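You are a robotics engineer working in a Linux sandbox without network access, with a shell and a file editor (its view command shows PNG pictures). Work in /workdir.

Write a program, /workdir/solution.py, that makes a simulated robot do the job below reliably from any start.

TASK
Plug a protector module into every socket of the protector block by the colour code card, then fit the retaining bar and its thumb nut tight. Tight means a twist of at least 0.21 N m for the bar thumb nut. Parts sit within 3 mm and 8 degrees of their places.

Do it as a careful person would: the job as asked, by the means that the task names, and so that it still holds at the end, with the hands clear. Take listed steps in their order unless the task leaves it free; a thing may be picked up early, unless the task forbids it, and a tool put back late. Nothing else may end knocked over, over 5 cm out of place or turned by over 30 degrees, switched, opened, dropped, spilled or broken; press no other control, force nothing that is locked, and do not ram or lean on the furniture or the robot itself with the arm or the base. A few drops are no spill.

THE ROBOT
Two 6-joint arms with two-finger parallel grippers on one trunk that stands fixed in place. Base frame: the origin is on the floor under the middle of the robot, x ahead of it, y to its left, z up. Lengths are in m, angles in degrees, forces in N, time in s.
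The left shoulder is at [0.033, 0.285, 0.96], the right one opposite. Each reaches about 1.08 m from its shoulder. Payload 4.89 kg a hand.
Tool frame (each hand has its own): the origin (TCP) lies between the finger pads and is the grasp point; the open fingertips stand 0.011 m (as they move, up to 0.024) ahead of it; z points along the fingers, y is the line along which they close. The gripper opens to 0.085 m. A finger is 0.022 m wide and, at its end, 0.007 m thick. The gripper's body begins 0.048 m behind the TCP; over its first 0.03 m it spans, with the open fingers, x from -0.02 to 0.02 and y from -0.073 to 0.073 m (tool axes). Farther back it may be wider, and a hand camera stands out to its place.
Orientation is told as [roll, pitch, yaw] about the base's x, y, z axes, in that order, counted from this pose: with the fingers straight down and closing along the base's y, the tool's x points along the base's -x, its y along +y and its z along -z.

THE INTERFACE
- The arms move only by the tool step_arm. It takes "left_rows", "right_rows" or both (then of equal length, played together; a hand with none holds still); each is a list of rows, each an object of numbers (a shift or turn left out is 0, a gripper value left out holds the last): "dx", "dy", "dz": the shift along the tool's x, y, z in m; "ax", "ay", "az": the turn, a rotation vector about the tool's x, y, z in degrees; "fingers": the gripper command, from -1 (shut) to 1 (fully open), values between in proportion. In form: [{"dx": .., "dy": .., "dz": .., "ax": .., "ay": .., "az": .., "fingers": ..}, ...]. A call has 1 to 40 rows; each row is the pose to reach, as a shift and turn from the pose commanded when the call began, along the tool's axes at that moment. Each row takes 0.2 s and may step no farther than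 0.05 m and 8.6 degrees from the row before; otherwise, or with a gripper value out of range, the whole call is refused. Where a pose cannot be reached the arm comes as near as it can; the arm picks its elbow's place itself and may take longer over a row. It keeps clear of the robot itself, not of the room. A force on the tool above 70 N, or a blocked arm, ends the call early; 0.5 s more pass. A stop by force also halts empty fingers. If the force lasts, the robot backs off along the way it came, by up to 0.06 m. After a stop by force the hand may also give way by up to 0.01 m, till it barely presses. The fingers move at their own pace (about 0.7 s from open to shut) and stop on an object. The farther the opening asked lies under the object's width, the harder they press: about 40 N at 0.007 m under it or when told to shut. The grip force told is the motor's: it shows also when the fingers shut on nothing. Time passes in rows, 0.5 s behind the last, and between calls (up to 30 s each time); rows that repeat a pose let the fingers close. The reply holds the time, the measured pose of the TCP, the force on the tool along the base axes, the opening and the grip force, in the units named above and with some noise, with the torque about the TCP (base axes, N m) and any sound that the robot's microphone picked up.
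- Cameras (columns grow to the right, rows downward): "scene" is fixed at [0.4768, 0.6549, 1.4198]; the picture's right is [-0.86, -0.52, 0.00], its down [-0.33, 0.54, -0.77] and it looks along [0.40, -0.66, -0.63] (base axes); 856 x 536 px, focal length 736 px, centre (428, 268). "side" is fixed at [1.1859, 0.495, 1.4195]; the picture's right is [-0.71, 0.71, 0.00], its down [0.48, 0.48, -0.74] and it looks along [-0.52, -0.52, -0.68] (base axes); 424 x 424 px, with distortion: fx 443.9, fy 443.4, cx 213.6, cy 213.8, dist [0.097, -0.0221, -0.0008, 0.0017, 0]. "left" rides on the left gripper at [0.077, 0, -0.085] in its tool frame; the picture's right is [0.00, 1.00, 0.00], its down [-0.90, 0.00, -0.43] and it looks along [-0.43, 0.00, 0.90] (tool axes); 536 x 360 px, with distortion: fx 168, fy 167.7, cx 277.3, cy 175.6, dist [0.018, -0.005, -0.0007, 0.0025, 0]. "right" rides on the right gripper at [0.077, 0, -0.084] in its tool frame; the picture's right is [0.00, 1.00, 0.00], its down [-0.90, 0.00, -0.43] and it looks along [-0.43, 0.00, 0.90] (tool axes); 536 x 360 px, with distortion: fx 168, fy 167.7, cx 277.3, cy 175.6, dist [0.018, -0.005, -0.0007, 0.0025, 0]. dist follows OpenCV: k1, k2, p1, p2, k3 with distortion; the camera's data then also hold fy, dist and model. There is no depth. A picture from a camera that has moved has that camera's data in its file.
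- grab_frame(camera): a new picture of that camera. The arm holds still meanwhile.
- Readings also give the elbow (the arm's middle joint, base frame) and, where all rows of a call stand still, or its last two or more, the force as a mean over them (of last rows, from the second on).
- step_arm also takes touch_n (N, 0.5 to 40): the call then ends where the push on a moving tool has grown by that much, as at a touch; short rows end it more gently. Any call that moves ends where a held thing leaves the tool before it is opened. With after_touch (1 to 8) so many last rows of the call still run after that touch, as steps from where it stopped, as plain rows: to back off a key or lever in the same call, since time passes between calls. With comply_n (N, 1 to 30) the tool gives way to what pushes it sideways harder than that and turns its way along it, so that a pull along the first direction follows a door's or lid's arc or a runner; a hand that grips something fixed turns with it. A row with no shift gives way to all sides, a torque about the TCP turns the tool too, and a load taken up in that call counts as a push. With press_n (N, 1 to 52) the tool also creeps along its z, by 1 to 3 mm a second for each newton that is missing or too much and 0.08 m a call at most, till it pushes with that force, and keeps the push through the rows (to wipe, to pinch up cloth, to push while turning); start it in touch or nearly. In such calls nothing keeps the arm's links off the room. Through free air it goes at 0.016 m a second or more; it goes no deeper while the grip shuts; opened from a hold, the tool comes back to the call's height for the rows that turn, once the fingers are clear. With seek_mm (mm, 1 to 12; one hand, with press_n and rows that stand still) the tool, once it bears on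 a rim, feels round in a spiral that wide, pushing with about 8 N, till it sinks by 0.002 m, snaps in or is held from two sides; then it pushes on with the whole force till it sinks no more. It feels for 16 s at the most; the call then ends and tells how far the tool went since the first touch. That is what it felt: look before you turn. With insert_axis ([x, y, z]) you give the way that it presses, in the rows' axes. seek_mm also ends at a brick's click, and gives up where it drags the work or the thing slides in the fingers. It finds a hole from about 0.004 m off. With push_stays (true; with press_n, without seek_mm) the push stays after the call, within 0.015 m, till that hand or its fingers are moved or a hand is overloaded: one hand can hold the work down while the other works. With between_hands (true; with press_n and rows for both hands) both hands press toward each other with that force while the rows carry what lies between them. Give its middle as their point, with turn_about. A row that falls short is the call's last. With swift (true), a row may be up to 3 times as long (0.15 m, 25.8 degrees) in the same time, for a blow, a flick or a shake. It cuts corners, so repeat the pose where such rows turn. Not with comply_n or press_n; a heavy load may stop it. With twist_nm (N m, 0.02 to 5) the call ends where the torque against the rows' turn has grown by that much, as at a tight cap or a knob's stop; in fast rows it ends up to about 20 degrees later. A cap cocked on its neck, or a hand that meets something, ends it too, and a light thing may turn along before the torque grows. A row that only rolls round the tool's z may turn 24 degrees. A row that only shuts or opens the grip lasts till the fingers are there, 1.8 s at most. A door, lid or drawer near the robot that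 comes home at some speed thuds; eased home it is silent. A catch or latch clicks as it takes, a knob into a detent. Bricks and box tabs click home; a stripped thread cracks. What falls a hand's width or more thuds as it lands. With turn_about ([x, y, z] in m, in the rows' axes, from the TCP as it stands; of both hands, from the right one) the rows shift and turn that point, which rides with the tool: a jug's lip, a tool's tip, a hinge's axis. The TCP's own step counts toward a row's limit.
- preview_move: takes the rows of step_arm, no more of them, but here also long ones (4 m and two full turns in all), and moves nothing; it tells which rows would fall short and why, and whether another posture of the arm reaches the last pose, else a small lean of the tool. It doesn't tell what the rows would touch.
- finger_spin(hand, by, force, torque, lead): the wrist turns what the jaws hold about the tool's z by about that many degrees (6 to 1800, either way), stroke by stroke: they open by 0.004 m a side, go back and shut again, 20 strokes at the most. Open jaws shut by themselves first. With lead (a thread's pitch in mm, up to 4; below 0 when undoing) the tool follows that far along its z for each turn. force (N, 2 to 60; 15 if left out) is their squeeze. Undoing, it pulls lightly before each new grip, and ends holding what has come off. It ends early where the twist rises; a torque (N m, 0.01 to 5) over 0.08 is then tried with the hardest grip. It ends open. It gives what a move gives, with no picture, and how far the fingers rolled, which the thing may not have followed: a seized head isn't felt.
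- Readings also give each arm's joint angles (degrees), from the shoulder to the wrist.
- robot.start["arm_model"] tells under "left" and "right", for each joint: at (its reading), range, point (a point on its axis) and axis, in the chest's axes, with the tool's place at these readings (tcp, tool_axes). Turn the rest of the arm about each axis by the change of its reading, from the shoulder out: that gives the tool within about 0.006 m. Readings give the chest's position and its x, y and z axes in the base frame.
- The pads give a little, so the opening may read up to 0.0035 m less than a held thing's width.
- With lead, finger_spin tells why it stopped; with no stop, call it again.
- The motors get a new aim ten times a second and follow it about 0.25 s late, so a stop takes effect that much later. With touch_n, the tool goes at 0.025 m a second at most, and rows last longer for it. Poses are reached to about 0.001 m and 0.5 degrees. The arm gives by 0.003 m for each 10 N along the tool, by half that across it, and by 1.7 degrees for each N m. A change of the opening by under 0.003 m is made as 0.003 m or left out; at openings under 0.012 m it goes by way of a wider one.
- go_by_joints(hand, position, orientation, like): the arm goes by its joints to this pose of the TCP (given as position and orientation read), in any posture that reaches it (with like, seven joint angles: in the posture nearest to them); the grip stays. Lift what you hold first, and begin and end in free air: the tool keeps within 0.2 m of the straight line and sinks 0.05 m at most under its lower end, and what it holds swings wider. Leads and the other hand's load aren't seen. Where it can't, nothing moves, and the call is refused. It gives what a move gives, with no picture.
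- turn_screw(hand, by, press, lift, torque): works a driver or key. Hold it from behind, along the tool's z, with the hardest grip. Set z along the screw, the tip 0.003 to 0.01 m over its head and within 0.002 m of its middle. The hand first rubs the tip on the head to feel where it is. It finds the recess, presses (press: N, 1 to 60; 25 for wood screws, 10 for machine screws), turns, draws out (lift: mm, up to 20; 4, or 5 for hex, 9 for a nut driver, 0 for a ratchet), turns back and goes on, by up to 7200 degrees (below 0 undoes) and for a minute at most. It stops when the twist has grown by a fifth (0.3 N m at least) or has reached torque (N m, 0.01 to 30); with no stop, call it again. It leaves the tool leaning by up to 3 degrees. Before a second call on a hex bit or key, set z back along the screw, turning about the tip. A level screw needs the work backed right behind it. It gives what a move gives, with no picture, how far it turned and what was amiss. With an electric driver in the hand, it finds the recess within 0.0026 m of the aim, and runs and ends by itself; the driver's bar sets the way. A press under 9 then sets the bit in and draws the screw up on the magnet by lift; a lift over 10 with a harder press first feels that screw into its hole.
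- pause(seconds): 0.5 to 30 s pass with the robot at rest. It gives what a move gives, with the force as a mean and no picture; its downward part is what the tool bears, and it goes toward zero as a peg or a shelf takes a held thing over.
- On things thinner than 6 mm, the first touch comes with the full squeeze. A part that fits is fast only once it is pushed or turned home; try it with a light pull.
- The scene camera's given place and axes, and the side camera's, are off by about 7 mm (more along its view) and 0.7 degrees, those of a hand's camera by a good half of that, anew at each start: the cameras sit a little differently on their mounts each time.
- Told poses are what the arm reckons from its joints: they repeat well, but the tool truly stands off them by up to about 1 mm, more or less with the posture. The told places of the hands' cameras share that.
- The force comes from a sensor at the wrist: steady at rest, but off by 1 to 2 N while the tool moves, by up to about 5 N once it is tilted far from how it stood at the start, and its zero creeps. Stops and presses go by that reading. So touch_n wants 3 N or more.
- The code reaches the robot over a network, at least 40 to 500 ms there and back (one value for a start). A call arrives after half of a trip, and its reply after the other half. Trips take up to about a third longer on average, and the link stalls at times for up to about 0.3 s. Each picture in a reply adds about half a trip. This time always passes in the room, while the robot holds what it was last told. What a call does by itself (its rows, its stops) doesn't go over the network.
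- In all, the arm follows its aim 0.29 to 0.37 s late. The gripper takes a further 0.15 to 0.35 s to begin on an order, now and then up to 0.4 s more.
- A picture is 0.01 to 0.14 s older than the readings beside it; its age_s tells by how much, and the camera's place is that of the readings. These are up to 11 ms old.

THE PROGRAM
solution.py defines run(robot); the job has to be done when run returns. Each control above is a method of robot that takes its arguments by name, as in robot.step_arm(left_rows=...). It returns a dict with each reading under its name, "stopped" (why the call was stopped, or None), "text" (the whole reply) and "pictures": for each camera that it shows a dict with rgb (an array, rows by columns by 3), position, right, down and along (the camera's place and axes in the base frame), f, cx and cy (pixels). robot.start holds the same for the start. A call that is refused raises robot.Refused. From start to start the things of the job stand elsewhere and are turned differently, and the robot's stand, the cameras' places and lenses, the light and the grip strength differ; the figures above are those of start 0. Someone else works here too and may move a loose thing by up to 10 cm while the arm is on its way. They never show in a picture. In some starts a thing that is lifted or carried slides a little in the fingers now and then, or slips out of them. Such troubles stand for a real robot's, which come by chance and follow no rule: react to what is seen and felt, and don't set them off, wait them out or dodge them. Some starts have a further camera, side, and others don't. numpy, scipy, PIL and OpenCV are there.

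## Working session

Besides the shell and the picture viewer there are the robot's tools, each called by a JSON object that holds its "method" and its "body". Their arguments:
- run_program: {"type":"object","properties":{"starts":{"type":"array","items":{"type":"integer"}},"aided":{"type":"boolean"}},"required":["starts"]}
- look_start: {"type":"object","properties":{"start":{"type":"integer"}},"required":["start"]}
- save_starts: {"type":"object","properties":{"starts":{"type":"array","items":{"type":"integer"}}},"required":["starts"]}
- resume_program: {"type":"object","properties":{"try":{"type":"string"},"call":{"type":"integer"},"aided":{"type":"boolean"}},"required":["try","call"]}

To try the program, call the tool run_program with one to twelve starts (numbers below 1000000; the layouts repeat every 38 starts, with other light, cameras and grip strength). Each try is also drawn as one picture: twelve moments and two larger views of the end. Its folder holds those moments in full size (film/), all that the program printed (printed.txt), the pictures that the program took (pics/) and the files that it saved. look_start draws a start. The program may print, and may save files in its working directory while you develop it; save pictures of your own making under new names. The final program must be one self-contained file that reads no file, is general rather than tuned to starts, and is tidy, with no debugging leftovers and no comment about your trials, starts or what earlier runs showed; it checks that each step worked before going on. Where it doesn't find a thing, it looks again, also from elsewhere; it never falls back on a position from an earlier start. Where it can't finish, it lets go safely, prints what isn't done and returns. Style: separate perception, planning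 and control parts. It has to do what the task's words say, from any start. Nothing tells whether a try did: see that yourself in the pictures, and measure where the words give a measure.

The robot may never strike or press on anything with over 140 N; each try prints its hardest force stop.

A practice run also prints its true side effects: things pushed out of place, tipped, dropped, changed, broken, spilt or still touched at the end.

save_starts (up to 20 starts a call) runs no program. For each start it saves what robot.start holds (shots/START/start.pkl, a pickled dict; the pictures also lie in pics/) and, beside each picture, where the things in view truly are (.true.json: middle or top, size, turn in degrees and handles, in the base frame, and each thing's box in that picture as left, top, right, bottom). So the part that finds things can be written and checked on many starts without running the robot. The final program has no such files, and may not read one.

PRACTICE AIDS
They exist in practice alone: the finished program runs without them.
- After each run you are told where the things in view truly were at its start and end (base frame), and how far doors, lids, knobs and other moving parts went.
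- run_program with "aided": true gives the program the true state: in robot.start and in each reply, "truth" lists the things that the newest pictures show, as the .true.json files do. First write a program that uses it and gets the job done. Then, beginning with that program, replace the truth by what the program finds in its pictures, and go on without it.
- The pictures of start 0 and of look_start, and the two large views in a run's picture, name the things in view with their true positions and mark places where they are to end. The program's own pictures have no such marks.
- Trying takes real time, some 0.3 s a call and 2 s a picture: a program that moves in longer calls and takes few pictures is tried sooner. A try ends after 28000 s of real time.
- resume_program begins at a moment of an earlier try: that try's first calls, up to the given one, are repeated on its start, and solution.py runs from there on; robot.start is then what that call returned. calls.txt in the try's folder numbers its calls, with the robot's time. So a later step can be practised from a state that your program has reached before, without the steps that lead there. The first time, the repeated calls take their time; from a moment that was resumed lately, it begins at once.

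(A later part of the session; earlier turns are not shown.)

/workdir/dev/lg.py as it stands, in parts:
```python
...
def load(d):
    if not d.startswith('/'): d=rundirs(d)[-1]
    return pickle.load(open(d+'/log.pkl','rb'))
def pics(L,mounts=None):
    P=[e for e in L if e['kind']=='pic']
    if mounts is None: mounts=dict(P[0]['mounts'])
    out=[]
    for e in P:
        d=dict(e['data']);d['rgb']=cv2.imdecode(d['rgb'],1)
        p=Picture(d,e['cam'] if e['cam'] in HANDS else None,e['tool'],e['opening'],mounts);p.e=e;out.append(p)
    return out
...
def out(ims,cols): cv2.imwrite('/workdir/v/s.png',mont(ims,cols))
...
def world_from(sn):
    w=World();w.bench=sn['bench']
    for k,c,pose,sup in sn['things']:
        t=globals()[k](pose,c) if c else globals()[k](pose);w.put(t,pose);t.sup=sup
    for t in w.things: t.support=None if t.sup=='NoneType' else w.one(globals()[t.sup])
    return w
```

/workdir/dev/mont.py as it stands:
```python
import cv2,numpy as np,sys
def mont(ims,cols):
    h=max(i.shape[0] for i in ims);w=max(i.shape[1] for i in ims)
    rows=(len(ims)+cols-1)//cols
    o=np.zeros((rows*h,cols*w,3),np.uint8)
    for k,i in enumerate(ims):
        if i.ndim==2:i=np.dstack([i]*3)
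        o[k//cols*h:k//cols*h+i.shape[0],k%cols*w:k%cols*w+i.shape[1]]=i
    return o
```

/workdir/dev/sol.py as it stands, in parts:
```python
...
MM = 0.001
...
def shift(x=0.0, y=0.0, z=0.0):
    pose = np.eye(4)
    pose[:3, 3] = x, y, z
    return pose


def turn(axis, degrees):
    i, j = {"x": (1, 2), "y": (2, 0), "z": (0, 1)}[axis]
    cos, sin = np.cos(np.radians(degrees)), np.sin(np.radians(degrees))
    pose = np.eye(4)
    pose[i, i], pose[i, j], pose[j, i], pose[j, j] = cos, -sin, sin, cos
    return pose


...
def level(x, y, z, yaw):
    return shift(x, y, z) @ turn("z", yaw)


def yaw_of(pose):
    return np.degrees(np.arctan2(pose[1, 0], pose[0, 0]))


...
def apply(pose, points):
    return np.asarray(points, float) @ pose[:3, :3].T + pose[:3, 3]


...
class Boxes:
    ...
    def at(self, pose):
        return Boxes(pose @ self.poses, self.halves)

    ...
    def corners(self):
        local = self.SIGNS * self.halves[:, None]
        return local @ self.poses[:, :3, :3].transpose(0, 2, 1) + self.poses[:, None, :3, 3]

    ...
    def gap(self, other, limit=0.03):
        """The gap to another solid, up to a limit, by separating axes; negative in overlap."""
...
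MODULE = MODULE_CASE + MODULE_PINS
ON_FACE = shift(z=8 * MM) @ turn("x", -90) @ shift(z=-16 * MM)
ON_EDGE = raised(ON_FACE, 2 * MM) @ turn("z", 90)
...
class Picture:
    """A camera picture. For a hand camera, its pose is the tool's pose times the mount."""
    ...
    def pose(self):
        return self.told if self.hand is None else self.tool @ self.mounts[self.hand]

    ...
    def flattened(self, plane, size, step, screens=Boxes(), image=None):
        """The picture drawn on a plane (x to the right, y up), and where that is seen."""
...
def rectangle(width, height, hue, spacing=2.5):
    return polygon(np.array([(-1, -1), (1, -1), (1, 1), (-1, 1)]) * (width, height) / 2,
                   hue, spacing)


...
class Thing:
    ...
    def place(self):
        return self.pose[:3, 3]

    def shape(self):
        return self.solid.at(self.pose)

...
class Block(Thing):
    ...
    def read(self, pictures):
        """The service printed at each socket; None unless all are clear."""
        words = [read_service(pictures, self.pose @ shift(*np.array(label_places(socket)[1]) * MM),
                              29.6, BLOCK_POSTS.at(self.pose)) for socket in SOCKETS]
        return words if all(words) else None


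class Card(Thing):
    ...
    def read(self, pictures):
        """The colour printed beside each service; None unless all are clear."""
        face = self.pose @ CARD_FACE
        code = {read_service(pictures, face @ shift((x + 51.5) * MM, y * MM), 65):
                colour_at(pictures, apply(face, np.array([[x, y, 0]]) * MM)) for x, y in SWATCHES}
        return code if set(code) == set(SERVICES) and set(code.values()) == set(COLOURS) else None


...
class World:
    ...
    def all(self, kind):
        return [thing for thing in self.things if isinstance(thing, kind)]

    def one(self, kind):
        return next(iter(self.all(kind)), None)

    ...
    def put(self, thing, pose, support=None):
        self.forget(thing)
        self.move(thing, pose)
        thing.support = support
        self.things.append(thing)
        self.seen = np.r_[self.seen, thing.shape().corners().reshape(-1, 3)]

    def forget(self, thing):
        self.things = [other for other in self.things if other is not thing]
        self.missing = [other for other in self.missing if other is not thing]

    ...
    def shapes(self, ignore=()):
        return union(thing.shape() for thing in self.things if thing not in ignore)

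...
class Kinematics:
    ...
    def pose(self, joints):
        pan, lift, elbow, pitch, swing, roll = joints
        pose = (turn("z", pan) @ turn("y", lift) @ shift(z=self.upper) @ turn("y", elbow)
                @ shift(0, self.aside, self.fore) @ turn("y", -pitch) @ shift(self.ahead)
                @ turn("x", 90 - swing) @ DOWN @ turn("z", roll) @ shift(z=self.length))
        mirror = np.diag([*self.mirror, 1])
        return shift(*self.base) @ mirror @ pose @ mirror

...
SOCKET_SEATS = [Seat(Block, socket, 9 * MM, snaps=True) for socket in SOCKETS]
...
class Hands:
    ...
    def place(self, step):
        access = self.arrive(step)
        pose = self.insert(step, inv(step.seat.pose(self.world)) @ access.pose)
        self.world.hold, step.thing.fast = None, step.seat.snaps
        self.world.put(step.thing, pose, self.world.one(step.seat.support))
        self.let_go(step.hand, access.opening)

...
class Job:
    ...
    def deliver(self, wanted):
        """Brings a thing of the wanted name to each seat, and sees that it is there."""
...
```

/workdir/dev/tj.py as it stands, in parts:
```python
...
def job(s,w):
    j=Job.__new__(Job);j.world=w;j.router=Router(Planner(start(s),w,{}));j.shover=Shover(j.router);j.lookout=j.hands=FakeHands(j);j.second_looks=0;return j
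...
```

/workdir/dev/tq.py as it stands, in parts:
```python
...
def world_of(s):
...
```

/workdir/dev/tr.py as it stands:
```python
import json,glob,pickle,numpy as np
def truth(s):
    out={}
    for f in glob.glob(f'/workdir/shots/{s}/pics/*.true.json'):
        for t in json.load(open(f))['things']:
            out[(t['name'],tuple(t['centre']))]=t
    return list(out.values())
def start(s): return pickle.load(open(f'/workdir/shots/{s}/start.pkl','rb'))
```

```bash
cd /workdir/dev && cat tq.py tj.py tv.py; cat > t44.py <<'E'
from lg import *
L=load('013*start44');P=pics(L)
p=P[-1];sn=p.e['world']
for t in sn['things']: print(t[0],t[1],t[2][:3,3],t[2][:3,2],t[3])
for t in L[0]['start']['truth']: print(t['name'],t['centre'],t.get('yaw'),t.get('tilt'))
E
python t44.py
```

```text
from lg import *
from tr import *
def world_of(s):
    T=truth(s);w=World();g=lambda n:next((t for t in T if n in t['name']),None)
    b=g('protector block');B=level(*b['centre'][:2],.764,b['yaw']);w.put(Block(B),B)
    c=g('card');C=level(*c['centre'][:2],.74,c['yaw']) if c else level(b['centre'][0]+.123,b['centre'][1]+.04,.74,-90);w.put(Card(C),C)
    ms=[t for t in T if 'protector module' in t['name']];ups=[t for t in ms if t['tilt']<9];U=np.array([t['centre'][:2] for t in ups]);h=g('holder')
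    if h: H=level(*h['centre'][:2],.76,h['yaw'])
    else:
        C=[level(*U[0],.76,ups[0]['yaw'])@shift(-p[0,3],-p[1,3]) for p in POCKETS]
        H=min(C,key=lambda H:round(norm((H@POCKETS)[:,None,:2,3]-U,axis=2).min(0).sum(),2)*10+abs(H[0,3]-B[0,3])+abs(H[1,3]-B[1,3]+.255))
    hold=Holder(H);w.put(hold,H)
    b=g('retaining bar');P=level(*b['centre'][:2],.75,b['yaw']);w.put(Bar(P),P);w.put(Rest(P),P,w.one(Bar))
    n=g('nut');P=shift(*n['centre'][:2],.74);w.put(Nut(P),P)
    cols=list(np.random.default_rng(s).permutation(WANT))
    for t in ms:
        if t['tilt']<9: P=level(*t['centre'][:2],.754,t['yaw']);w.put(Module(P,cols.pop()),P,hold)
        else:
            lie=ON_EDGE if t['centre'][2]>.7495 else ON_FACE;P=turn('z',t['yaw']+180)@lie;P=shift(*(np.array(t['centre'])-apply(P,(0,0,.0145)))[:2],.74)@P;w.put(Module(P,cols.pop()),P)
    return w
WANT=[dict(V='black',D='blue',A='red',S='green')[c] for c in 'VDVASVAVSDVD']
def desc(st):
    t=st.grasp.tool;til=np.degrees(np.arcsin(st.grasp.up@t[:3,0]));rol=np.degrees(np.arcsin(st.grasp.up@t[:3,1]))
    if st.seat: return '>'+('S' if st.seat.support is Block else 'P' if st.seat.depth else 'shelf')
    return ' %s:%s%s%s'%(st.hand[0].upper(),st.grasp.style[:3],'%+.0f'%til if abs(til)>1 else '','r%.0f'%rol if abs(rol)>1 else '')
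if __name__=='__main__':
  for s in eval(sys.argv[1]):
    w=world_of(s);R=Router(Planner(start(s),w,{}));t0=time.time();o=[]
    for want in ({k:f'{c} module' for k,c in zip(SOCKET_SEATS,WANT)},{BAR_SEAT:Bar.name},{NUT_SEAT:Nut.name}):
        while want:
            r=R.route({k:[t for t in w.things if t.name==n and not isinstance(t.support,Block)] for k,n in want.items()})
            T=[t for t in w.things if t.name in want.values() and not isinstance(t.support,Block)];t1=time.time();sh=Shover(R).plan(T,r and r[0])
            if r is None or sh:
                if sh is None: o.append('NO ROUTE %s'%[(t.name,t.place.round(2)) for t in T]);break
                o.append('SHOVE %s %s %s lean%.0f x%s %.0fs'%(sh.thing.name,sh.hand,((sh.end-sh.start)[:2,3]*1e3).round(),np.degrees(np.arccos(-sh.start[2,2])),sh.start[:2,0].round(),time.time()-t1));w.move(sh.thing,sh.pose)
                if len(o)>12: break
                continue
            e=max(R.effort(b,a) for a,b in zip([None]+r,r))
            d=''.join(map(desc,r))+('[%.0f]'%e if e>25 else '')
            if e>35 or isinstance(r[0].thing,Bar):o.append(d)
            w.lift(r[0]);w.hold=None;r[0].thing.fast=r[-1].seat.snaps
            w.put(r[-1].thing,r[-1].seat.pose(w),w.one(Block));del want[r[-1].seat]
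    print(s,'%.0fs'%(time.time()-t0),' |'.join(o),flush=True)
# offline run of the job logic with perfect hands
from tq import *
import sol
sol.note=lambda *a:None
class FakeHands:
    def __init__(s,j): s.j=j;s.o=[]
    def perform(s,st):
        w=s.j.world;e=s.j.router.effort(st,w.hold)
        s.o.append((' |'+st.thing.name[:5] if not w.hold else '')+desc(st)+('[%.0f]'%e if e>30 else ''))
        if st.seat: w.hold=None;st.thing.fast=st.seat.snaps;w.put(st.thing,st.seat.pose(w),w.one(st.seat.support))
        else: w.lift(st)
    def shove(s,sh):
        s.o.append(' |SHOVE %s %s %s'%(sh.thing.name,sh.hand,((sh.end-sh.start)[:2,3]*1e3).round()));s.j.world.move(sh.thing,sh.pose)
    def search(s):pass
    def inspect(s,t):pass
def job(s,w):
    j=Job.__new__(Job);j.world=w;j.router=Router(Planner(start(s),w,{}));j.shover=Shover(j.router);j.lookout=j.hands=FakeHands(j);j.second_looks=0;return j
if __name__=='__main__':
  for s in eval(sys.argv[1]):
    w=world_of(s);j=job(s,w);t0=time.time();W=[{k:f'{c} module' for k,c in zip(SOCKET_SEATS,WANT)},{BAR_SEAT:Bar.name},{NUT_SEAT:Nut.name}]
    if len(sys.argv)>2:
        W=W[1:]
        for m,k in zip(w.all(Module),SOCKET_SEATS): w.put(m,k.pose(w),w.one(Block));m.fast=True
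    try:
        for want in W: j.deliver(want)
    except Impasse as e: j.hands.o.append(' IMPASSE %s'%e)
    print(s,'%.0fs'%(time.time()-t0),''.join(j.hands.o),flush=True)
from tq import *
ims=[]
for s in eval(sys.argv[1]):
    w=world_of(s);H=w.one(Holder).place;im=np.full((500,480,3),255,np.uint8);k=1400
    f=lambda p:np.round(np.c_[240-(p[:,1]-H[1])*k,290-(p[:,0]-H[0])*k]*16).astype(np.int32)
    for t in w.things:
        for C in t.shape().corners():
            cv2.polylines(im,[cv2.convexHull(f(C))],True,(0,0,255) if isinstance(t,Module) and t.support is None else (0,120,200) if isinstance(t,Rest) else (0,0,0),1,cv2.LINE_AA,4)
    cv2.putText(im,'%d (%.2f %.2f)'%(s,*H[:2]),(5,490),0,.6,(255,0,0),2);ims.append(im)
out(ims,4)
Block None [0.864 0.211 0.764] [0. 0. 1.] NoneType
Card None [0.989 0.231 0.74 ] [0. 0. 1.] NoneType
Holder None [ 0.885 -0.05   0.76 ] [0. 0. 1.] NoneType
Bar hole [ 1.012 -0.053  0.75 ] [0. 0. 1.] NoneType
Nut brass [ 0.923 -0.188  0.74 ] [0. 0. 1.] NoneType
Module blue [0.929 0.051 0.748] [ 1.    -0.011  0.   ] NoneType
Rest None [ 1.012 -0.053  0.75 ] [0. 0. 1.] Bar
Module black [0.84  0.26  0.764] [-0. -0.  1.] Block
Module black [0.875 0.297 0.764] [-0.  0.  1.] Block
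Module red [0.837 0.294 0.764] [0. 0. 1.] Block
Module red [0.885 0.196 0.764] [0. 0. 1.] Block
Module black [0.85  0.158 0.764] [-0.  0.  1.] Block
Module blue [0.853 0.125 0.764] [-0.  0.  1.] Block
Module black [0.881 0.23  0.764] [0. 0. 1.] Block
Module black [0.891 0.128 0.764] [-0.  0.  1.] Block
Module green [0.888 0.162 0.764] [ 0. -0.  1.] Block
Module green [0.844 0.226 0.764] [ 0. -0.  1.] Block
protector block [0.864, 0.21, 0.77] -84.0 0
retaining bar [1.012, -0.053, 0.753] -86.0 0
protector module [0.841, 0.013, 0.768] -90.0 0
protector module [0.883, -0.113, 0.768] -90.0 0
protector module [0.784, -0.006, 0.748] -136.0 90
protector module [0.883, -0.029, 0.768] -90.0 0
protector module [0.925, -0.071, 0.768] -90.0 0
protector module [0.794, -0.097, 0.748] 164.0 90
protector module [0.883, -0.071, 0.768] -90.0 0
protector module [0.841, -0.113, 0.768] -90.0 0
protector module [0.925, -0.113, 0.768] -90.0 0
protector module [0.944, 0.05, 0.748] 88.0 90
protector module [0.883, 0.013, 0.768] -90.0 0
protector module [0.959, -0.036, 0.748] 7.0 90
bar thumb nut [0.924, -0.189, 0.752] -139.0 0
```

```bash
cd /workdir/dev && python - <<'E'
import re
s=open('lg.py').read()
s=s.replace("t=globals()[k](pose,c) if c else globals()[k](pose)","t=globals()[k](pose,c) if k=='Module' else globals()[k](pose)")
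s+='''
def topview(w,c=None,k=1400,size=(700,700)):
    H=w.one(Holder).place if c is None else c;im=np.full((*size,3),255,np.uint8)
    f=lambda p:np.round(np.c_[size[1]/2-(p[:,1]-H[1])*k,size[0]/2-(p[:,0]-H[0])*k]*16).astype(np.int32)
    for t in w.things:
        for C in t.shape().corners():
            cv2.polylines(im,[cv2.convexHull(f(C))],True,(0,0,255) if isinstance(t,Module) and t.support is None else (0,120,200) if isinstance(t,Rest) else (0,0,0),1,cv2.LINE_AA,4)
    return im,f
'''
open('lg.py','w').write(s)
E
cat > t44.py <<'E'
from lg import *
L=load('013*start44');P=pics(L)
w=world_from(P[-1].e['world'])
im,f=topview(w,(.92,.05),2500)
L2=load('013*start62');P2=pics(L2);w2=world_from([p for p in P2 if p.e['n']>42][0].e['world'])
im2,f=topview(w2,None,1400)
out([im,im2],2)
for t in w2.things: print(t.name,t.place,t.pose[:3,2],type(t.support).__name__)
for t in L2[0]['start']['truth']: print(t['name'],t['centre'],t.get('yaw'),t.get('tilt'))
E
python t44.py
```

```text
protector block [0.883 0.105 0.765] [0. 0. 1.] NoneType
colour code card [1.001 0.116 0.741] [0. 0. 1.] NoneType
module holder [ 0.888 -0.136  0.761] [0. 0. 1.] NoneType
retaining bar [ 1.016 -0.173  0.751] [0. 0. 1.] NoneType
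thumb nut [ 0.861 -0.306  0.741] [0. 0. 1.] NoneType
black module [ 0.885 -0.073  0.755] [0. 0. 1.] Holder
blue module [ 0.927 -0.071  0.755] [0. 0. 1.] Holder
black module [ 0.845 -0.117  0.755] [0. 0. 1.] Holder
red module [ 0.887 -0.115  0.755] [0. 0. 1.] Holder
green module [ 0.931 -0.156  0.755] [0. 0. 1.] Holder
black module [ 0.797 -0.175  0.749] [-0.054 -0.999  0.   ] NoneType
red module [ 0.888 -0.158  0.755] [0. 0. 1.] Holder
black module [ 0.82  -0.234  0.749] [ 0.875 -0.483  0.   ] NoneType
green module [ 0.932 -0.198  0.755] [0. 0. 1.] Holder
blue module [ 0.929 -0.113  0.755] [0. 0. 1.] Holder
blue module [ 0.89  -0.199  0.755] [0. 0. 1.] Holder
black module [ 1.086 -0.508  0.751] [ 0.955 -0.296  0.   ] NoneType
bar's rest [ 1.016 -0.173  0.751] [0. 0. 1.] Bar
protector block [0.883, 0.105, 0.77] -90.0 0
retaining bar [1.015, -0.173, 0.753] -89.0 0
protector module [0.805, -0.08, 0.754] 94.0 61
protector module [0.89, -0.199, 0.768] -88.0 0
protector module [0.845, -0.117, 0.768] -88.0 0
protector module [0.887, -0.115, 0.768] -88.0 0
protector module [0.93, -0.155, 0.768] -88.0 0
protector module [0.796, -0.189, 0.748] -4.0 90
protector module [0.888, -0.157, 0.768] -88.0 0
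protector module [0.832, -0.241, 0.748] 62.0 90
protector module [0.932, -0.197, 0.768] -88.0 0
protector module [0.927, -0.071, 0.768] -88.0 0
protector module [0.885, -0.073, 0.768] -88.0 0
protector module [0.929, -0.113, 0.768] -88.0 0
bar thumb nut [0.861, -0.305, 0.752] 46.0 0
module holder [0.887, -0.136, 0.75] -88.0 0
```

View /workdir/v/s.png

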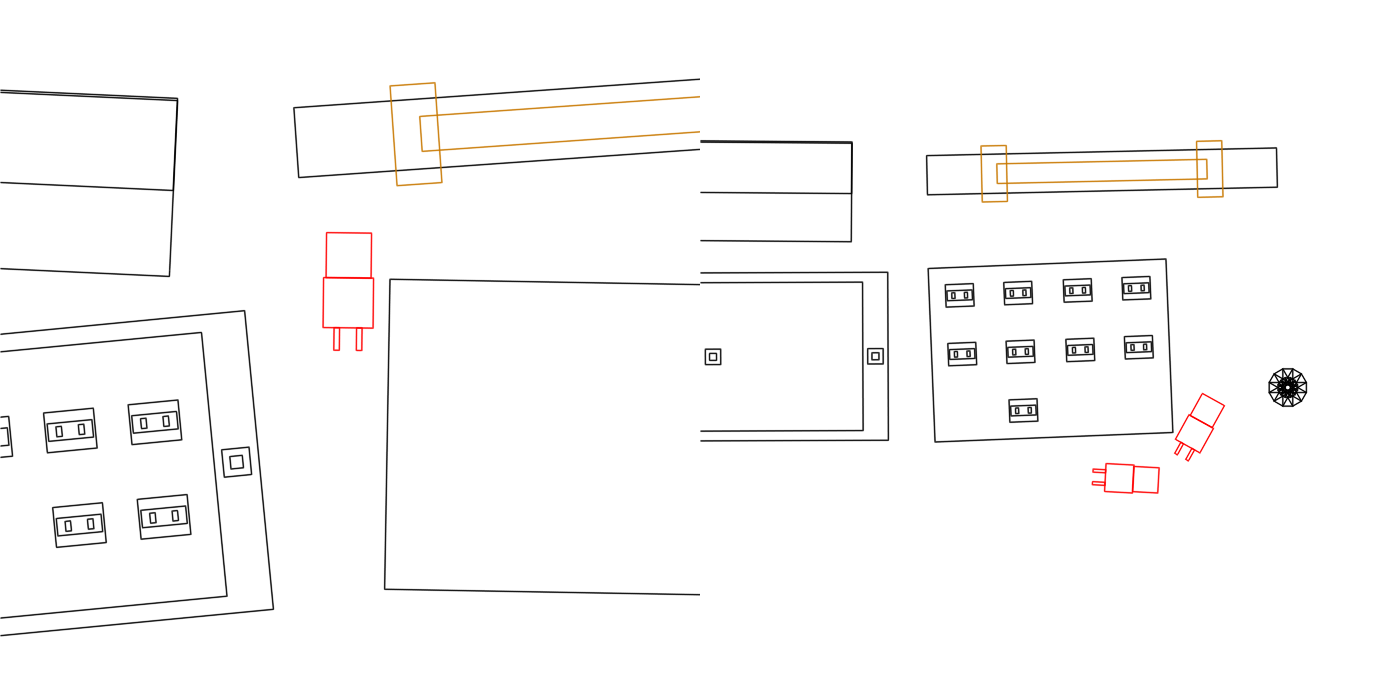

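{"method": "save_starts", "body": {"starts": [200,201,202,203,204,205,206,207,208,209,210,211,212,213,214,215,216,217,218,219]}}

```text
shots/200: start.pkl, pics/000_scene.true.json, pics/000_right.true.json, pics/000_left.true.json, pics/000_side.true.json
shots/201: start.pkl, pics/000_scene.true.json, pics/000_right.true.json, pics/000_left.true.json, pics/000_side.true.json
shots/202: start.pkl, pics/000_scene.true.json, pics/000_right.true.json, pics/000_left.true.json, pics/000_side.true.json
shots/203: start.pkl, pics/000_scene.true.json, pics/000_right.true.json, pics/000_left.true.json, pics/000_side.true.json
shots/204: start.pkl, pics/000_scene.true.json, pics/000_right.true.json, pics/000_left.true.json, pics/000_side.true.json
shots/205: start.pkl, pics/000_scene.true.json, pics/000_right.true.json, pics/000_left.true.json, pics/000_side.true.json
shots/206: start.pkl, pics/000_scene.true.json, pics/000_right.true.json, pics/000_left.true.json, pics/000_side.true.json
shots/207: start.pkl, pics/000_scene.true.json, pics/000_right.true.json, pics/000_left.true.json, pics/000_side.true.json
shots/208: start.pkl, pics/000_scene.true.json, pics/000_right.true.json, pics/000_left.true.json, pics/000_side.true.json
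shots/209: start.pkl, pics/000_scene.true.json, pics/000_right.true.json, pics/000_left.true.json, pics/000_side.true.json
shots/210: start.pkl, pics/000_scene.true.json, pics/000_right.true.json, pics/000_left.true.json, pics/000_side.true.json
shots/211: start.pkl, pics/000_scene.true.json, pics/000_right.true.json, pics/000_left.true.json, pics/000_side.true.json
shots/212: start.pkl, pics/000_scene.true.json, pics/000_right.true.json, pics/000_left.true.json, pics/000_side.true.json
shots/213: start.pkl, pics/000_scene.true.json, pics/000_right.true.json, pics/000_left.true.json, pics/000_side.true.json
shots/214: start.pkl, pics/000_scene.true.json, pics/000_right.true.json, pics/000_left.true.json, pics/000_side.true.json
shots/215: start.pkl, pics/000_scene.true.json, pics/000_right.true.json, pics/000_left.true.json, pics/000_side.true.json
shots/216: start.pkl, pics/000_scene.true.json, pics/000_right.true.json, pics/000_left.true.json, pics/000_side.true.json
shots/217: start.pkl, pics/000_scene.true.json, pics/000_right.true.json, pics/000_left.true.json, pics/000_side.true.json
shots/218: start.pkl, pics/000_scene.true.json, pics/000_right.true.json, pics/000_left.true.json, pics/000_side.true.json
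shots/219: start.pkl, pics/000_scene.true.json, pics/000_right.true.json, pics/000_left.true.json, pics/000_side.true.json
```

```bash
cd /workdir/dev && cat tr.py; ls ../shots | tr '\n' ' '
```

```text
import json,glob,pickle,numpy as np
def truth(s):
    out={}
    for f in glob.glob(f'/workdir/shots/{s}/pics/*.true.json'):
        for t in json.load(open(f))['things']:
            out[(t['name'],tuple(t['centre']))]=t
    return list(out.values())
def start(s): return pickle.load(open(f'/workdir/shots/{s}/start.pkl','rb'))
0 1 10 11 12 13 14 15 16 17 18 19 2 20 200 201 202 203 204 205 206 207 208 209 21 210 211 212 213 214 215 216 217 218 219 22 23 24 25 26 27 28 29 3 30 31 32 33 34 35 36 37 38 39 4 5 6 7 8 9 
```

```bash
cd /workdir/dev && cat > tdist.py <<'E'
from tq import *
import os
S=sorted(int(d) for d in os.listdir('/workdir/shots'))
rows=[]
for s in S:
    T=truth(s);w=world_of(s);H=w.one(Holder).pose;B=w.one(Block).pose
    ms=[t for t in T if 'protector module' in t['name']]
    ly=[t for t in ms if t['tilt']>9]
    if len(sys.argv)>1 and s>=int(sys.argv[1]): print(s,s%38,'B',B[:2,3],round(yaw_of(B)),'H',H[:2,3],len(ms),[(tuple((np.array(t['centre'][:2])-H[:2,3]).round(2).tolist()),t['centre'][2],t['tilt']) for t in ly])
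    rows+=[(s,*(np.array(t['centre'][:2])-H[:2,3]),t['centre'][2],t['tilt']) for t in ly]
R=np.array(rows);print(len(S),len(R),'leaning',[(int(r[0]),r[3],r[4]) for r in R if r[4]!=90 or r[3]>.751])
E
python tdist.py 200
```

```text
200 10 B [0.833 0.105] -90 H [ 0.849 -0.156] 12 [((-0.08, 0.11), 0.75, 90), ((-0.1, -0.0), 0.748, 90)]
201 11 B [0.868 0.179] -91 H [ 0.89  -0.136] 12 [((-0.1, 0.14), 0.748, 90), ((-0.1, -0.07), 0.748, 90), ((0.0, 0.12), 0.748, 90)]
202 12 B [0.833 0.105] -90 H [ 0.847 -0.158] 12 [((-0.03, 0.11), 0.748, 90), ((-0.1, -0.04), 0.748, 90)]
203 13 B [0.833 0.155] -90 H [ 0.833 -0.1  ] 12 [((-0.1, 0.04), 0.748, 90), ((-0.09, -0.08), 0.748, 90), ((0.04, -0.11), 0.748, 90), ((0.08, 0.1), 0.748, 90)]
204 14 B [0.783 0.105] -90 H [ 0.783 -0.15 ] 12 [((-0.09, 0.13), 0.748, 90), ((-0.08, -0.01), 0.748, 90), ((0.07, 0.1), 0.748, 90), ((-0.01, 0.1), 0.748, 90)]
205 15 B [0.833 0.105] -90 H [ 0.833 -0.15 ] 12 [((-0.02, -0.1), 0.748, 90), ((-0.09, -0.0), 0.748, 90), ((-0.01, 0.11), 0.748, 90)]
206 16 B [0.833 0.205] -90 H [ 0.833 -0.05 ] 12 [((-0.07, 0.09), 0.748, 90), ((0.08, -0.06), 0.748, 90)]
207 17 B [0.883 0.105] -90 H [ 0.883 -0.15 ] 12 [((-0.09, 0.13), 0.748, 90), ((-0.08, -0.01), 0.748, 90), ((0.06, 0.1), 0.748, 90)]
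208 18 B [0.783 0.105] -90 H [ 0.774 -0.143] 12 [((-0.09, 0.11), 0.748, 90), ((0.09, -0.05), 0.748, 90), ((0.1, 0.03), 0.75, 90)]
209 19 B [0.883 0.255] -90 H [0.88  0.011] 12 [((0.09, -0.03), 0.748, 90), ((-0.03, -0.11), 0.748, 90), ((0.07, -0.07), 0.748, 90)]
210 20 B [0.833 0.205] -90 H [ 0.833 -0.05 ] 12 [((-0.09, 0.06), 0.748, 90), ((0.08, -0.04), 0.748, 90), ((0.06, 0.1), 0.748, 90), ((0.08, 0.01), 0.748, 90)]
211 21 B [0.869 0.322] 90 H [ 0.883 -0.   ] 12 [((-0.03, 0.14), 0.748, 90), ((0.08, -0.04), 0.748, 90), ((-0.08, -0.01), 0.748, 90)]
212 22 B [0.733 0.055] -90 H [ 0.733 -0.2  ] 12 [((-0.1, 0.12), 0.748, 90), ((-0.08, -0.01), 0.748, 90), ((-0.09, -0.08), 0.748, 90), ((0.06, 0.1), 0.748, 90), ((-0.02, 0.11), 0.748, 90)]
213 23 B [0.733 0.105] -90 H [ 0.738 -0.139] 12 [((-0.1, 0.08), 0.748, 90), ((0.01, -0.11), 0.748, 90), ((-0.1, 0.0), 0.748, 90), ((-0.04, -0.11), 0.748, 90)]
214 24 B [0.883 0.105] -90 H [ 0.887 -0.136] 12 [((-0.08, 0.06), 0.754, 61), ((-0.09, -0.05), 0.748, 90), ((-0.06, -0.11), 0.748, 90)]
215 25 B [0.783 0.155] -90 H [ 0.79  -0.118] 12 [((-0.1, -0.02), 0.748, 90), ((0.07, 0.12), 0.748, 90)]
216 26 B [0.883 0.255] -90 H [ 0.883 -0.   ] 12 [((-0.05, 0.1), 0.748, 90), ((-0.09, -0.02), 0.748, 90), ((0.06, 0.1), 0.748, 90), ((0.08, -0.0), 0.748, 90)]
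217 27 B [0.883 0.105] -90 H [ 0.897 -0.168] 12 [((-0.09, 0.1), 0.748, 90), ((0.08, 0.13), 0.748, 90), ((0.04, 0.11), 0.75, 90)]
218 28 B [0.833 0.055] -90 H [ 0.816 -0.211] 12 [((-0.08, 0.17), 0.748, 90), ((0.08, 0.01), 0.748, 90)]
219 29 B [0.733 0.255] -90 H [0.733 0.   ] 12 [((-0.07, 0.1), 0.748, 90), ((-0.08, 0.0), 0.748, 90), ((0.08, -0.04), 0.748, 90), ((-0.1, -0.07), 0.748, 90), ((0.0, 0.1), 0.748, 90)]
60 196 leaning [(24, np.float64(0.754), np.float64(61.0)), (214, np.float64(0.754), np.float64(61.0))]
```

```bash
cd /workdir/dev && python tdist.py 0 | sort -k2,2n -k1,1n | cut -c1-200 | head -70; python tj.py '[6]'
```

```text
0 0 B [0.783 0.155] -90 H [ 0.783 -0.1  ] 12 [((-0.08, 0.09), 0.748, 90), ((-0.08, -0.01), 0.748, 90), ((0.08, -0.05), 0.748, 90), ((0.07, 0.1), 0.748, 90)]
38 0 B [0.783 0.155] -90 H [ 0.783 -0.1  ] 12 [((-0.08, 0.09), 0.748, 90), ((-0.08, -0.01), 0.748, 90), ((0.08, -0.05), 0.748, 90), ((0.07, 0.1), 0.748, 90)]
1 1 B [0.783 0.055] -90 H [ 0.783 -0.2  ] 12 [((-0.06, 0.1), 0.748, 90), ((-0.1, 0.04), 0.748, 90), ((-0.1, -0.08), 0.748, 90), ((0.08, -0.07), 0.748, 90), ((0.08, 0.03), 0.748, 90)]
39 1 B [0.783 0.055] -90 H [ 0.783 -0.2  ] 12 [((-0.06, 0.1), 0.748, 90), ((-0.1, 0.04), 0.748, 90), ((-0.1, -0.08), 0.748, 90), ((0.08, -0.07), 0.748, 90), ((0.08, 0.03), 0.748, 90)]
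2 2 B [0.833 0.205] -90 H [ 0.833 -0.05 ] 12 [((-0.09, 0.1), 0.748, 90), ((-0.1, -0.06), 0.748, 90), ((0.08, -0.08), 0.748, 90), ((0.05, 0.11), 0.748, 90)]
3 3 B [0.769 0.187] -101 H [ 0.783 -0.15 ] 12 [((-0.07, 0.14), 0.748, 90), ((-0.09, -0.05), 0.748, 90), ((0.05, 0.13), 0.748, 90)]
4 4 B [0.783 0.105] -90 H [ 0.783 -0.15 ] 12 [((-0.1, 0.13), 0.748, 90), ((0.08, -0.01), 0.748, 90), ((-0.1, 0.01), 0.748, 90), ((0.08, 0.04), 0.748, 90), ((0.02, 0.1), 0.748, 90)]
5 5 B [0.833 0.105] -90 H [ 0.833 -0.15 ] 12 [((-0.09, 0.03), 0.748, 90), ((-0.08, -0.08), 0.748, 90), ((0.08, -0.1), 0.748, 90)]
6 6 B [0.864 0.21 ] -84 H [ 0.883 -0.05 ] 12 [((-0.1, 0.04), 0.748, 90), ((-0.09, -0.05), 0.748, 90), ((0.06, 0.1), 0.748, 90), ((0.08, 0.01), 0.748, 90)]
7 7 B [0.783 0.205] -90 H [ 0.796 -0.025] 12 [((-0.09, 0.02), 0.748, 90), ((-0.11, -0.07), 0.748, 90)]
8 8 B [0.733 0.105] -90 H [ 0.733 -0.15 ] 12 [((-0.1, 0.14), 0.748, 90), ((-0.07, 0.03), 0.748, 90), ((0.09, 0.1), 0.748, 90)]
9 9 B [0.783 0.205] -90 H [ 0.779 -0.062] 12 [((0.08, -0.03), 0.748, 90)]
10 10 B [0.833 0.105] -90 H [ 0.849 -0.156] 12 [((-0.08, 0.11), 0.75, 90), ((-0.1, -0.0), 0.748, 90)]
200 10 B [0.833 0.105] -90 H [ 0.849 -0.156] 12 [((-0.08, 0.11), 0.75, 90), ((-0.1, -0.0), 0.748, 90)]
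11 11 B [0.868 0.179] -91 H [ 0.89  -0.136] 12 [((-0.1, 0.14), 0.748, 90), ((-0.1, -0.07), 0.748, 90), ((0.0, 0.12), 0.748, 90)]
201 11 B [0.868 0.179] -91 H [ 0.89  -0.136] 12 [((-0.1, 0.14), 0.748, 90), ((-0.1, -0.07), 0.748, 90), ((0.0, 0.12), 0.748, 90)]
12 12 B [0.833 0.105] -90 H [ 0.847 -0.158] 12 [((-0.03, 0.11), 0.748, 90), ((-0.1, -0.04), 0.748, 90)]
202 12 B [0.833 0.105] -90 H [ 0.847 -0.158] 12 [((-0.03, 0.11), 0.748, 90), ((-0.1, -0.04), 0.748, 90)]
13 13 B [0.833 0.155] -90 H [ 0.833 -0.1  ] 12 [((-0.1, 0.04), 0.748, 90), ((-0.09, -0.08), 0.748, 90), ((0.04, -0.11), 0.748, 90), ((0.08, 0.1), 0.748, 90)]
203 13 B [0.833 0.155] -90 H [ 0.833 -0.1  ] 12 [((-0.1, 0.04), 0.748, 90), ((-0.09, -0.08), 0.748, 90), ((0.04, -0.11), 0.748, 90), ((0.08, 0.1), 0.748, 90)]
14 14 B [0.783 0.105] -90 H [ 0.783 -0.15 ] 12 [((-0.09, 0.13), 0.748, 90), ((-0.08, -0.01), 0.748, 90), ((0.07, 0.1), 0.748, 90), ((-0.01, 0.1), 0.748, 90)]
204 14 B [0.783 0.105] -90 H [ 0.783 -0.15 ] 12 [((-0.09, 0.13), 0.748, 90), ((-0.08, -0.01), 0.748, 90), ((0.07, 0.1), 0.748, 90), ((-0.01, 0.1), 0.748, 90)]
15 15 B [0.833 0.105] -90 H [ 0.833 -0.15 ] 12 [((-0.02, -0.1), 0.748, 90), ((-0.09, -0.0), 0.748, 90), ((-0.01, 0.11), 0.748, 90)]
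205 15 B [0.833 0.105] -90 H [ 0.833 -0.15 ] 12 [((-0.02, -0.1), 0.748, 90), ((-0.09, -0.0), 0.748, 90), ((-0.01, 0.11), 0.748, 90)]
16 16 B [0.833 0.205] -90 H [ 0.833 -0.05 ] 12 [((-0.07, 0.09), 0.748, 90), ((0.08, -0.06), 0.748, 90)]
206 16 B [0.833 0.205] -90 H [ 0.833 -0.05 ] 12 [((-0.07, 0.09), 0.748, 90), ((0.08, -0.06), 0.748, 90)]
17 17 B [0.883 0.105] -90 H [ 0.883 -0.15 ] 12 [((-0.09, 0.13), 0.748, 90), ((-0.08, -0.01), 0.748, 90), ((0.06, 0.1), 0.748, 90)]
207 17 B [0.883 0.105] -90 H [ 0.883 -0.15 ] 12 [((-0.09, 0.13), 0.748, 90), ((-0.08, -0.01), 0.748, 90), ((0.06, 0.1), 0.748, 90)]
18 18 B [0.783 0.105] -90 H [ 0.774 -0.142] 12 [((-0.09, 0.11), 0.748, 90), ((0.09, -0.06), 0.748, 90), ((0.1, 0.03), 0.75, 90)]
208 18 B [0.783 0.105] -90 H [ 0.774 -0.143] 12 [((-0.09, 0.11), 0.748, 90), ((0.09, -0.05), 0.748, 90), ((0.1, 0.03), 0.75, 90)]
19 19 B [0.883 0.255] -90 H [0.88  0.011] 12 [((0.09, -0.03), 0.748, 90), ((-0.03, -0.11), 0.748, 90), ((0.07, -0.07), 0.748, 90)]
209 19 B [0.883 0.255] -90 H [0.88  0.011] 12 [((0.09, -0.03), 0.748, 90), ((-0.03, -0.11), 0.748, 90), ((0.07, -0.07), 0.748, 90)]
20 20 B [0.833 0.205] -90 H [ 0.833 -0.05 ] 12 [((-0.09, 0.06), 0.748, 90), ((0.08, -0.04), 0.748, 90), ((0.06, 0.1), 0.748, 90), ((0.08, 0.01), 0.748, 90)]
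210 20 B [0.833 0.205] -90 H [ 0.833 -0.05 ] 12 [((-0.09, 0.06), 0.748, 90), ((0.08, -0.04), 0.748, 90), ((0.06, 0.1), 0.748, 90), ((0.08, 0.01), 0.748, 90)]
21 21 B [0.869 0.322] 90 H [ 0.883 -0.   ] 12 [((-0.03, 0.14), 0.748, 90), ((0.08, -0.04), 0.748, 90), ((-0.08, -0.01), 0.748, 90)]
211 21 B [0.869 0.322] 90 H [ 0.883 -0.   ] 12 [((-0.03, 0.14), 0.748, 90), ((0.08, -0.04), 0.748, 90), ((-0.08, -0.01), 0.748, 90)]
22 22 B [0.733 0.055] -90 H [ 0.733 -0.2  ] 12 [((-0.1, 0.12), 0.748, 90), ((-0.08, -0.01), 0.748, 90), ((-0.09, -0.08), 0.748, 90), ((0.06, 0.1), 0.748, 90), ((-0.02, 0.11), 0.748, 90)]
212 22 B [0.733 0.055] -90 H [ 0.733 -0.2  ] 12 [((-0.1, 0.12), 0.748, 90), ((-0.08, -0.01), 0.748, 90), ((-0.09, -0.08), 0.748, 90), ((0.06, 0.1), 0.748, 90), ((-0.02, 0.11), 0.748, 90)]
23 23 B [0.733 0.105] -90 H [ 0.738 -0.139] 12 [((-0.1, 0.08), 0.748, 90), ((0.01, -0.11), 0.748, 90), ((-0.1, 0.0), 0.748, 90), ((-0.04, -0.11), 0.748, 90)]
213 23 B [0.733 0.105] -90 H [ 0.738 -0.139] 12 [((-0.1, 0.08), 0.748, 90), ((0.01, -0.11), 0.748, 90), ((-0.1, 0.0), 0.748, 90), ((-0.04, -0.11), 0.748, 90)]
24 24 B [0.883 0.105] -90 H [ 0.887 -0.136] 12 [((-0.08, 0.06), 0.754, 61), ((-0.09, -0.05), 0.748, 90), ((-0.06, -0.11), 0.748, 90)]
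214 24 B [0.883 0.105] -90 H [ 0.887 -0.136] 12 [((-0.08, 0.06), 0.754, 61), ((-0.09, -0.05), 0.748, 90), ((-0.06, -0.11), 0.748, 90)]
25 25 B [0.783 0.155] -90 H [ 0.79  -0.118] 12 [((-0.1, -0.02), 0.748, 90), ((0.07, 0.12), 0.748, 90)]
215 25 B [0.783 0.155] -90 H [ 0.79  -0.118] 12 [((-0.1, -0.02), 0.748, 90), ((0.07, 0.12), 0.748, 90)]
26 26 B [0.883 0.255] -90 H [ 0.883 -0.   ] 12 [((-0.05, 0.1), 0.748, 90), ((-0.09, -0.02), 0.748, 90), ((0.06, 0.1), 0.748, 90), ((0.08, -0.0), 0.748, 90)]
216 26 B [0.883 0.255] -90 H [ 0.883 -0.   ] 12 [((-0.05, 0.1), 0.748, 90), ((-0.09, -0.02), 0.748, 90), ((0.06, 0.1), 0.748, 90), ((0.08, -0.0), 0.748, 90)]
27 27 B [0.883 0.105] -90 H [ 0.897 -0.168] 12 [((-0.09, 0.1), 0.748, 90), ((0.08, 0.13), 0.748, 90), ((0.04, 0.11), 0.75, 90)]
217 27 B [0.883 0.105] -90 H [ 0.897 -0.168] 12 [((-0.09, 0.1), 0.748, 90), ((0.08, 0.13), 0.748, 90), ((0.04, 0.11), 0.75, 90)]
28 28 B [0.833 0.055] -90 H [ 0.816 -0.211] 12 [((-0.08, 0.17), 0.748, 90), ((0.08, 0.01), 0.748, 90)]
218 28 B [0.833 0.055] -90 H [ 0.816 -0.211] 12 [((-0.08, 0.17), 0.748, 90), ((0.08, 0.01), 0.748, 90)]
29 29 B [0.733 0.255] -90 H [0.733 0.   ] 12 [((-0.07, 0.1), 0.748, 90), ((-0.08, 0.0), 0.748, 90), ((0.08, -0.04), 0.748, 90), ((-0.1, -0.07), 0.748, 90), ((0.0, 0.1), 0.748, 90)]
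219 29 B [0.733 0.255] -90 H [0.733 0.   ] 12 [((-0.07, 0.1), 0.748, 90), ((-0.08, 0.0), 0.748, 90), ((0.08, -0.04), 0.748, 90), ((-0.1, -0.07), 0.748, 90), ((0.0, 0.1), 0.748, 90)]
30 30 B [0.863 0.164] 79 H [ 0.883 -0.1  ] 12 [((-0.08, 0.09), 0.748, 90), ((-0.02, -0.11), 0.748, 90), ((0.06, -0.1), 0.748, 90), ((0.07, 0.1), 0.748, 90)]
31 31 B [0.883 0.155] -90 H [ 0.883 -0.1  ] 12 [((-0.03, 0.1), 0.748, 90), ((-0.09, -0.1), 0.75, 90), ((0.08, -0.05), 0.748, 90)]
32 32 B [0.833 0.255] -90 H [0.842 0.014] 12 [((-0.1, 0.03), 0.748, 90), ((-0.11, -0.08), 0.748, 90)]
33 33 B [0.883 0.105] -90 H [ 0.883 -0.15 ] 12 [((-0.07, 0.03), 0.748, 90), ((-0.08, -0.04), 0.748, 90), ((-0.08, -0.1), 0.748, 90), ((0.08, -0.08), 0.748, 90), ((0.07, 0.1), 0.748, 90)]
34 34 B [0.883 0.105] -90 H [ 0.884 -0.167] 12 [((-0.1, 0.06), 0.748, 90), ((-0.08, -0.04), 0.748, 90)]
35 35 B [0.883 0.205] -90 H [ 0.883 -0.05 ] 12 [((-0.07, 0.1), 0.748, 90), ((-0.01, -0.1), 0.748, 90), ((-0.07, 0.02), 0.748, 90), ((-0.09, -0.05), 0.748, 90)]
36 36 B [0.883 0.055] -90 H [ 0.883 -0.2  ] 12 [((-0.08, 0.06), 0.748, 90), ((0.08, -0.05), 0.748, 90), ((0.08, 0.09), 0.748, 90)]
37 37 B [0.883 0.155] -90 H [ 0.898 -0.083] 12 [((-0.11, 0.04), 0.748, 90), ((-0.1, -0.06), 0.748, 90)]
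60 196 leaning [(24, np.float64(0.754), np.float64(61.0)), (214, np.float64(0.754), np.float64(61.0))]
6 10s  |blue  L:han>S |green L:han+20>S |black L:han+20>S |blue  L:han+20>S |red m L:han+30>S |black R:edg+10 L:han>S |blue  R:han+30>S |black L:han+40>S |red m R:edg L:han+10>S |black R:han+20>P |black L:han>S |green L:tab-20>shelf |green R:edg L:han>S |black R:sho-20>shelf |black R:edg L:han+10>S |SHOVE retaining bar right [-55.  -4.] |retai R:end+24>shelf |retai L:end>S |thumb R:hea-30>S
```

```bash
cd /workdir/dev && cat > tsyn.py <<'E'
# one lying module about the holder, all others plugged in: can the job logic get it?
from tj import *
def case(k):
    rng=np.random.default_rng(k);s=k%38;w=world_of(s);H=w.one(Holder).pose;ms=w.all(Module);seats=list(SOCKET_SEATS);free=seats.pop(rng.integers(12))
    for m,q in zip(ms,seats): w.put(m,q.pose(w),w.one(Block));m.fast=True
    m=ms[-1];w.forget(m)
    while 1:
        p=rng.uniform(-.13,.13,2);d=norm(np.maximum(abs(p)-(.085,.062),0))
        if not .011<d<.035: continue
        for _ in range(20):
            P=H@level(*p,-.02,rng.uniform(0,360))@(ON_EDGE if rng.random()<.05 else ON_FACE)
            if MODULE.at(P).gap(w.shapes())>MM: break
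        else: continue
        break
    w.put(m,P);return s,w,m,free
if __name__=='__main__':
  for k in eval(sys.argv[1]):
    s,w,m,free=case(k);j=job(s,w);t0=time.time();p=m.place.round(3)
    try: j.deliver({free:m.name})
    except Impasse as e: j.hands.o.append(' IMPASSE')
    print(k,s,p,'%.0fs'%(time.time()-t0),''.join(j.hands.o),flush=True)
E
(python tsyn.py 'range(0,300,2)' > s0.txt &  python tsyn.py 'range(1,300,2)' > s1.txt; wait); cat s0.txt s1.txt | grep -E "IMPASSE|SHOVE" | cut -c1-200; cat s0.txt s1.txt | sed 's/.*s  |..... \([LR]:...\).*/\1/' | sort | uniq -c | sort -rn | head -20
```

```text
    295 L:han
      4 R:han
      1 L:edg
```

```bash
cd /workdir/dev && head -5 s0.txt; cat s0.txt s1.txt | awk -F'|' '{print $2}' | cut -c7-11 | sort | uniq -c
```

```text
0 0 [ 0.796 -0.201  0.748] 0s  |blue  L:han>S
2 2 [0.917 0.018 0.748] 0s  |black L:han>S
4 4 [ 0.826 -0.037  0.748] 0s  |blue  L:han+10>S
6 6 [0.977 0.01  0.748] 0s  |black L:han>S
8 8 [ 0.83  -0.241  0.748] 0s  |black L:han+10>S
      1 L:edg
    295 L:han
      4 R:han
```

```bash
cd /workdir/dev && sed -i 's/m=ms\[-1\];w.forget(m)/m=ms[-1];w.forget(m);m.name="loose"/' tsyn.py && (python tsyn.py 'range(0,300,2)' > s0.txt &  python tsyn.py 'range(1,300,2)' > s1.txt; wait); cat s0.txt s1.txt | grep -E "IMPASSE|SHOVE" | cut -c1-200; cat s0.txt s1.txt | awk -F'|' '{print $2}' | cut -c9-11 | sort | uniq -c
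```

```text
26 26 [ 0.957 -0.069  0.748] 1s  |thumb R:hea-10>shelf IMPASSE
32 32 [ 0.914 -0.049  0.75 ] 1s  |SHOVE loose right [  0. -65.] |loose R:fac-10 L:han>S
168 16 [ 0.917 -0.015  0.75 ] 2s  |SHOVE loose right [ 0. 76.] |loose L:fac-19r14>shelf |loose R:fac L:han>S
264 36 [ 0.93  -0.101  0.75 ] 2s  |SHOVE loose right [36.  0.] |loose R:end-20>shelf |loose R:fac L:han+10>S
37 37 [0.974 0.012 0.748] 0s  IMPASSE
145 31 [ 0.941 -0.002  0.748] 0s  IMPASSE
147 33 [ 0.893 -0.053  0.75 ] 2s  |SHOVE loose right [56.  0.] |loose R:fac-20>shelf |loose R:fac L:han>S
209 19 [0.978 0.024 0.748] 0s  IMPASSE
219 29 [0.808 0.068 0.75 ] 2s  |SHOVE loose left [ 0. 56.] |loose R:fac+20 L:han>S
223 33 [ 0.912 -0.042  0.748] 0s  IMPASSE
247 19 [0.957 0.019 0.748] 0s  IMPASSE
261 33 [ 0.965 -0.15   0.75 ] 3s  |SHOVE loose right [  0. -65.] |loose R:end-10>shelf |loose R:fac L:han+20>S
      5 
     90 edg
     25 end
      4 fac
      4 hea
      6 ose
    138 sho
     28 tab
```

```bash
cd /workdir/dev && cat > tsv.py <<'E'
from tsyn import *
ims=[]
for k in eval(sys.argv[1]):
    s,w,m,free=case(k);im,f=topview(w,m.place,1700,(400,400));cv2.putText(im,'%d (%.2f %.2f)'%(k,*m.place[:2]),(5,390),0,.6,(255,0,0),2);cv2.rectangle(im,(0,0),(399,399),(0,200,0));ims.append(im)
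out(ims,4)
E
python tsv.py '[26,37,145,209,223,247,32,168]'
```

```text
(no output)
```

View /workdir/v/s.png

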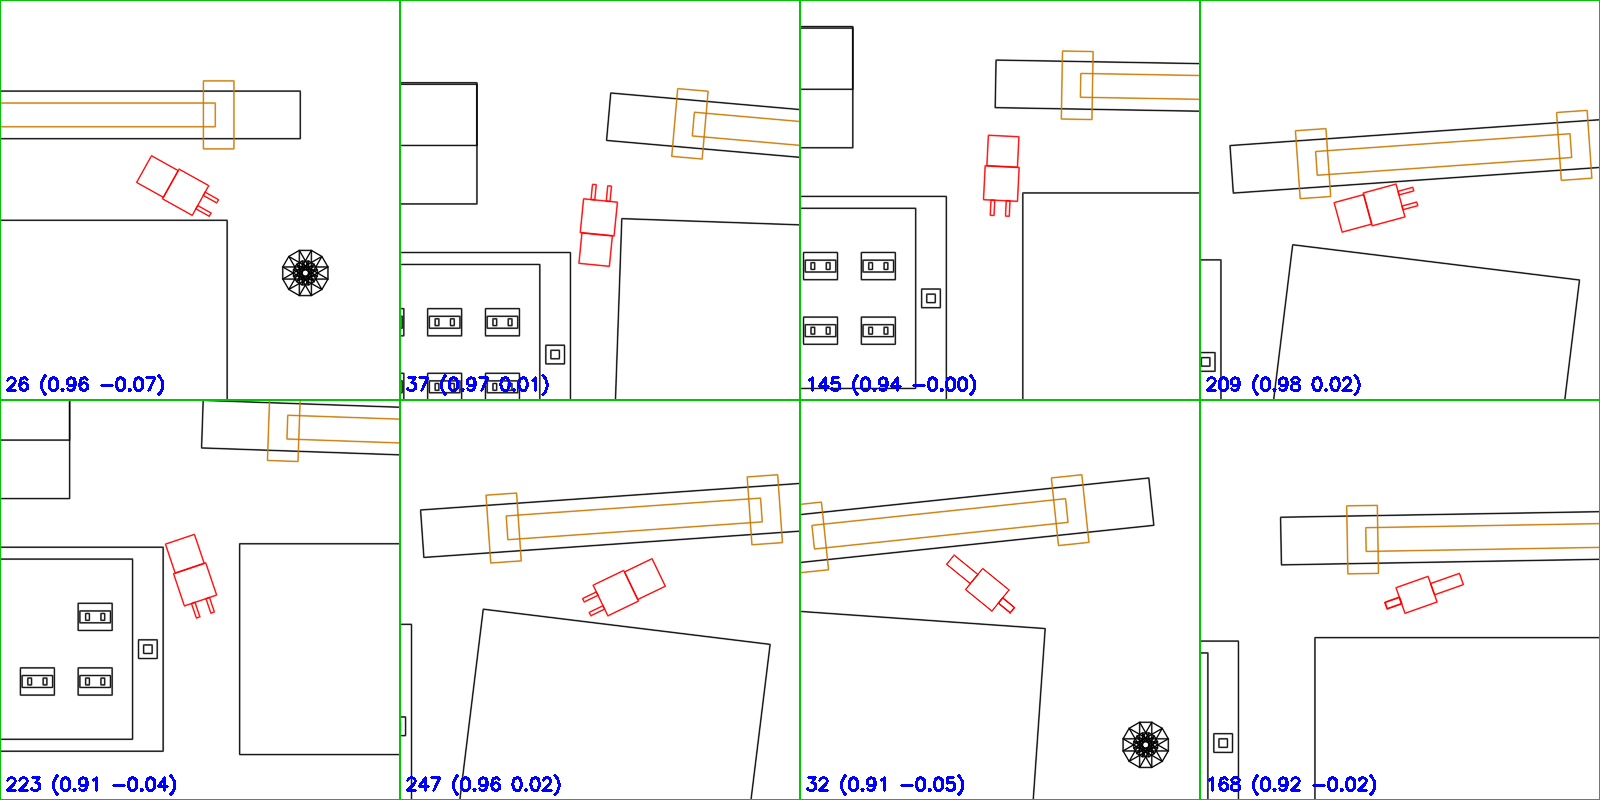

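```bash
cd /workdir/dev && python - <<'E'
from tq import *
ims=[]
for s in (6,19,24,26,33,22):
    st=start(s);p=Picture(st['pictures']['scene']);w=world_of(s);H=w.one(Holder).place
    plane=shift(H[0],H[1]+.1,.74)@turn('z',-90)
    im,seen=p.flattened(plane,(1.2,.8),.002,image=p.rgb);im=np.ascontiguousarray(np.clip(im[...,::-1]*seen[...,None],0,255).astype(np.uint8))
    q=apply(inv(plane),w.seen)[:,:2]*(1,-1)/.002+(300,200);cv2.polylines(im,[cv2.convexHull(q.astype(np.int32))],True,(0,0,255));ims.append(im)
out(ims,3)
E
```

```text
(no output)
```

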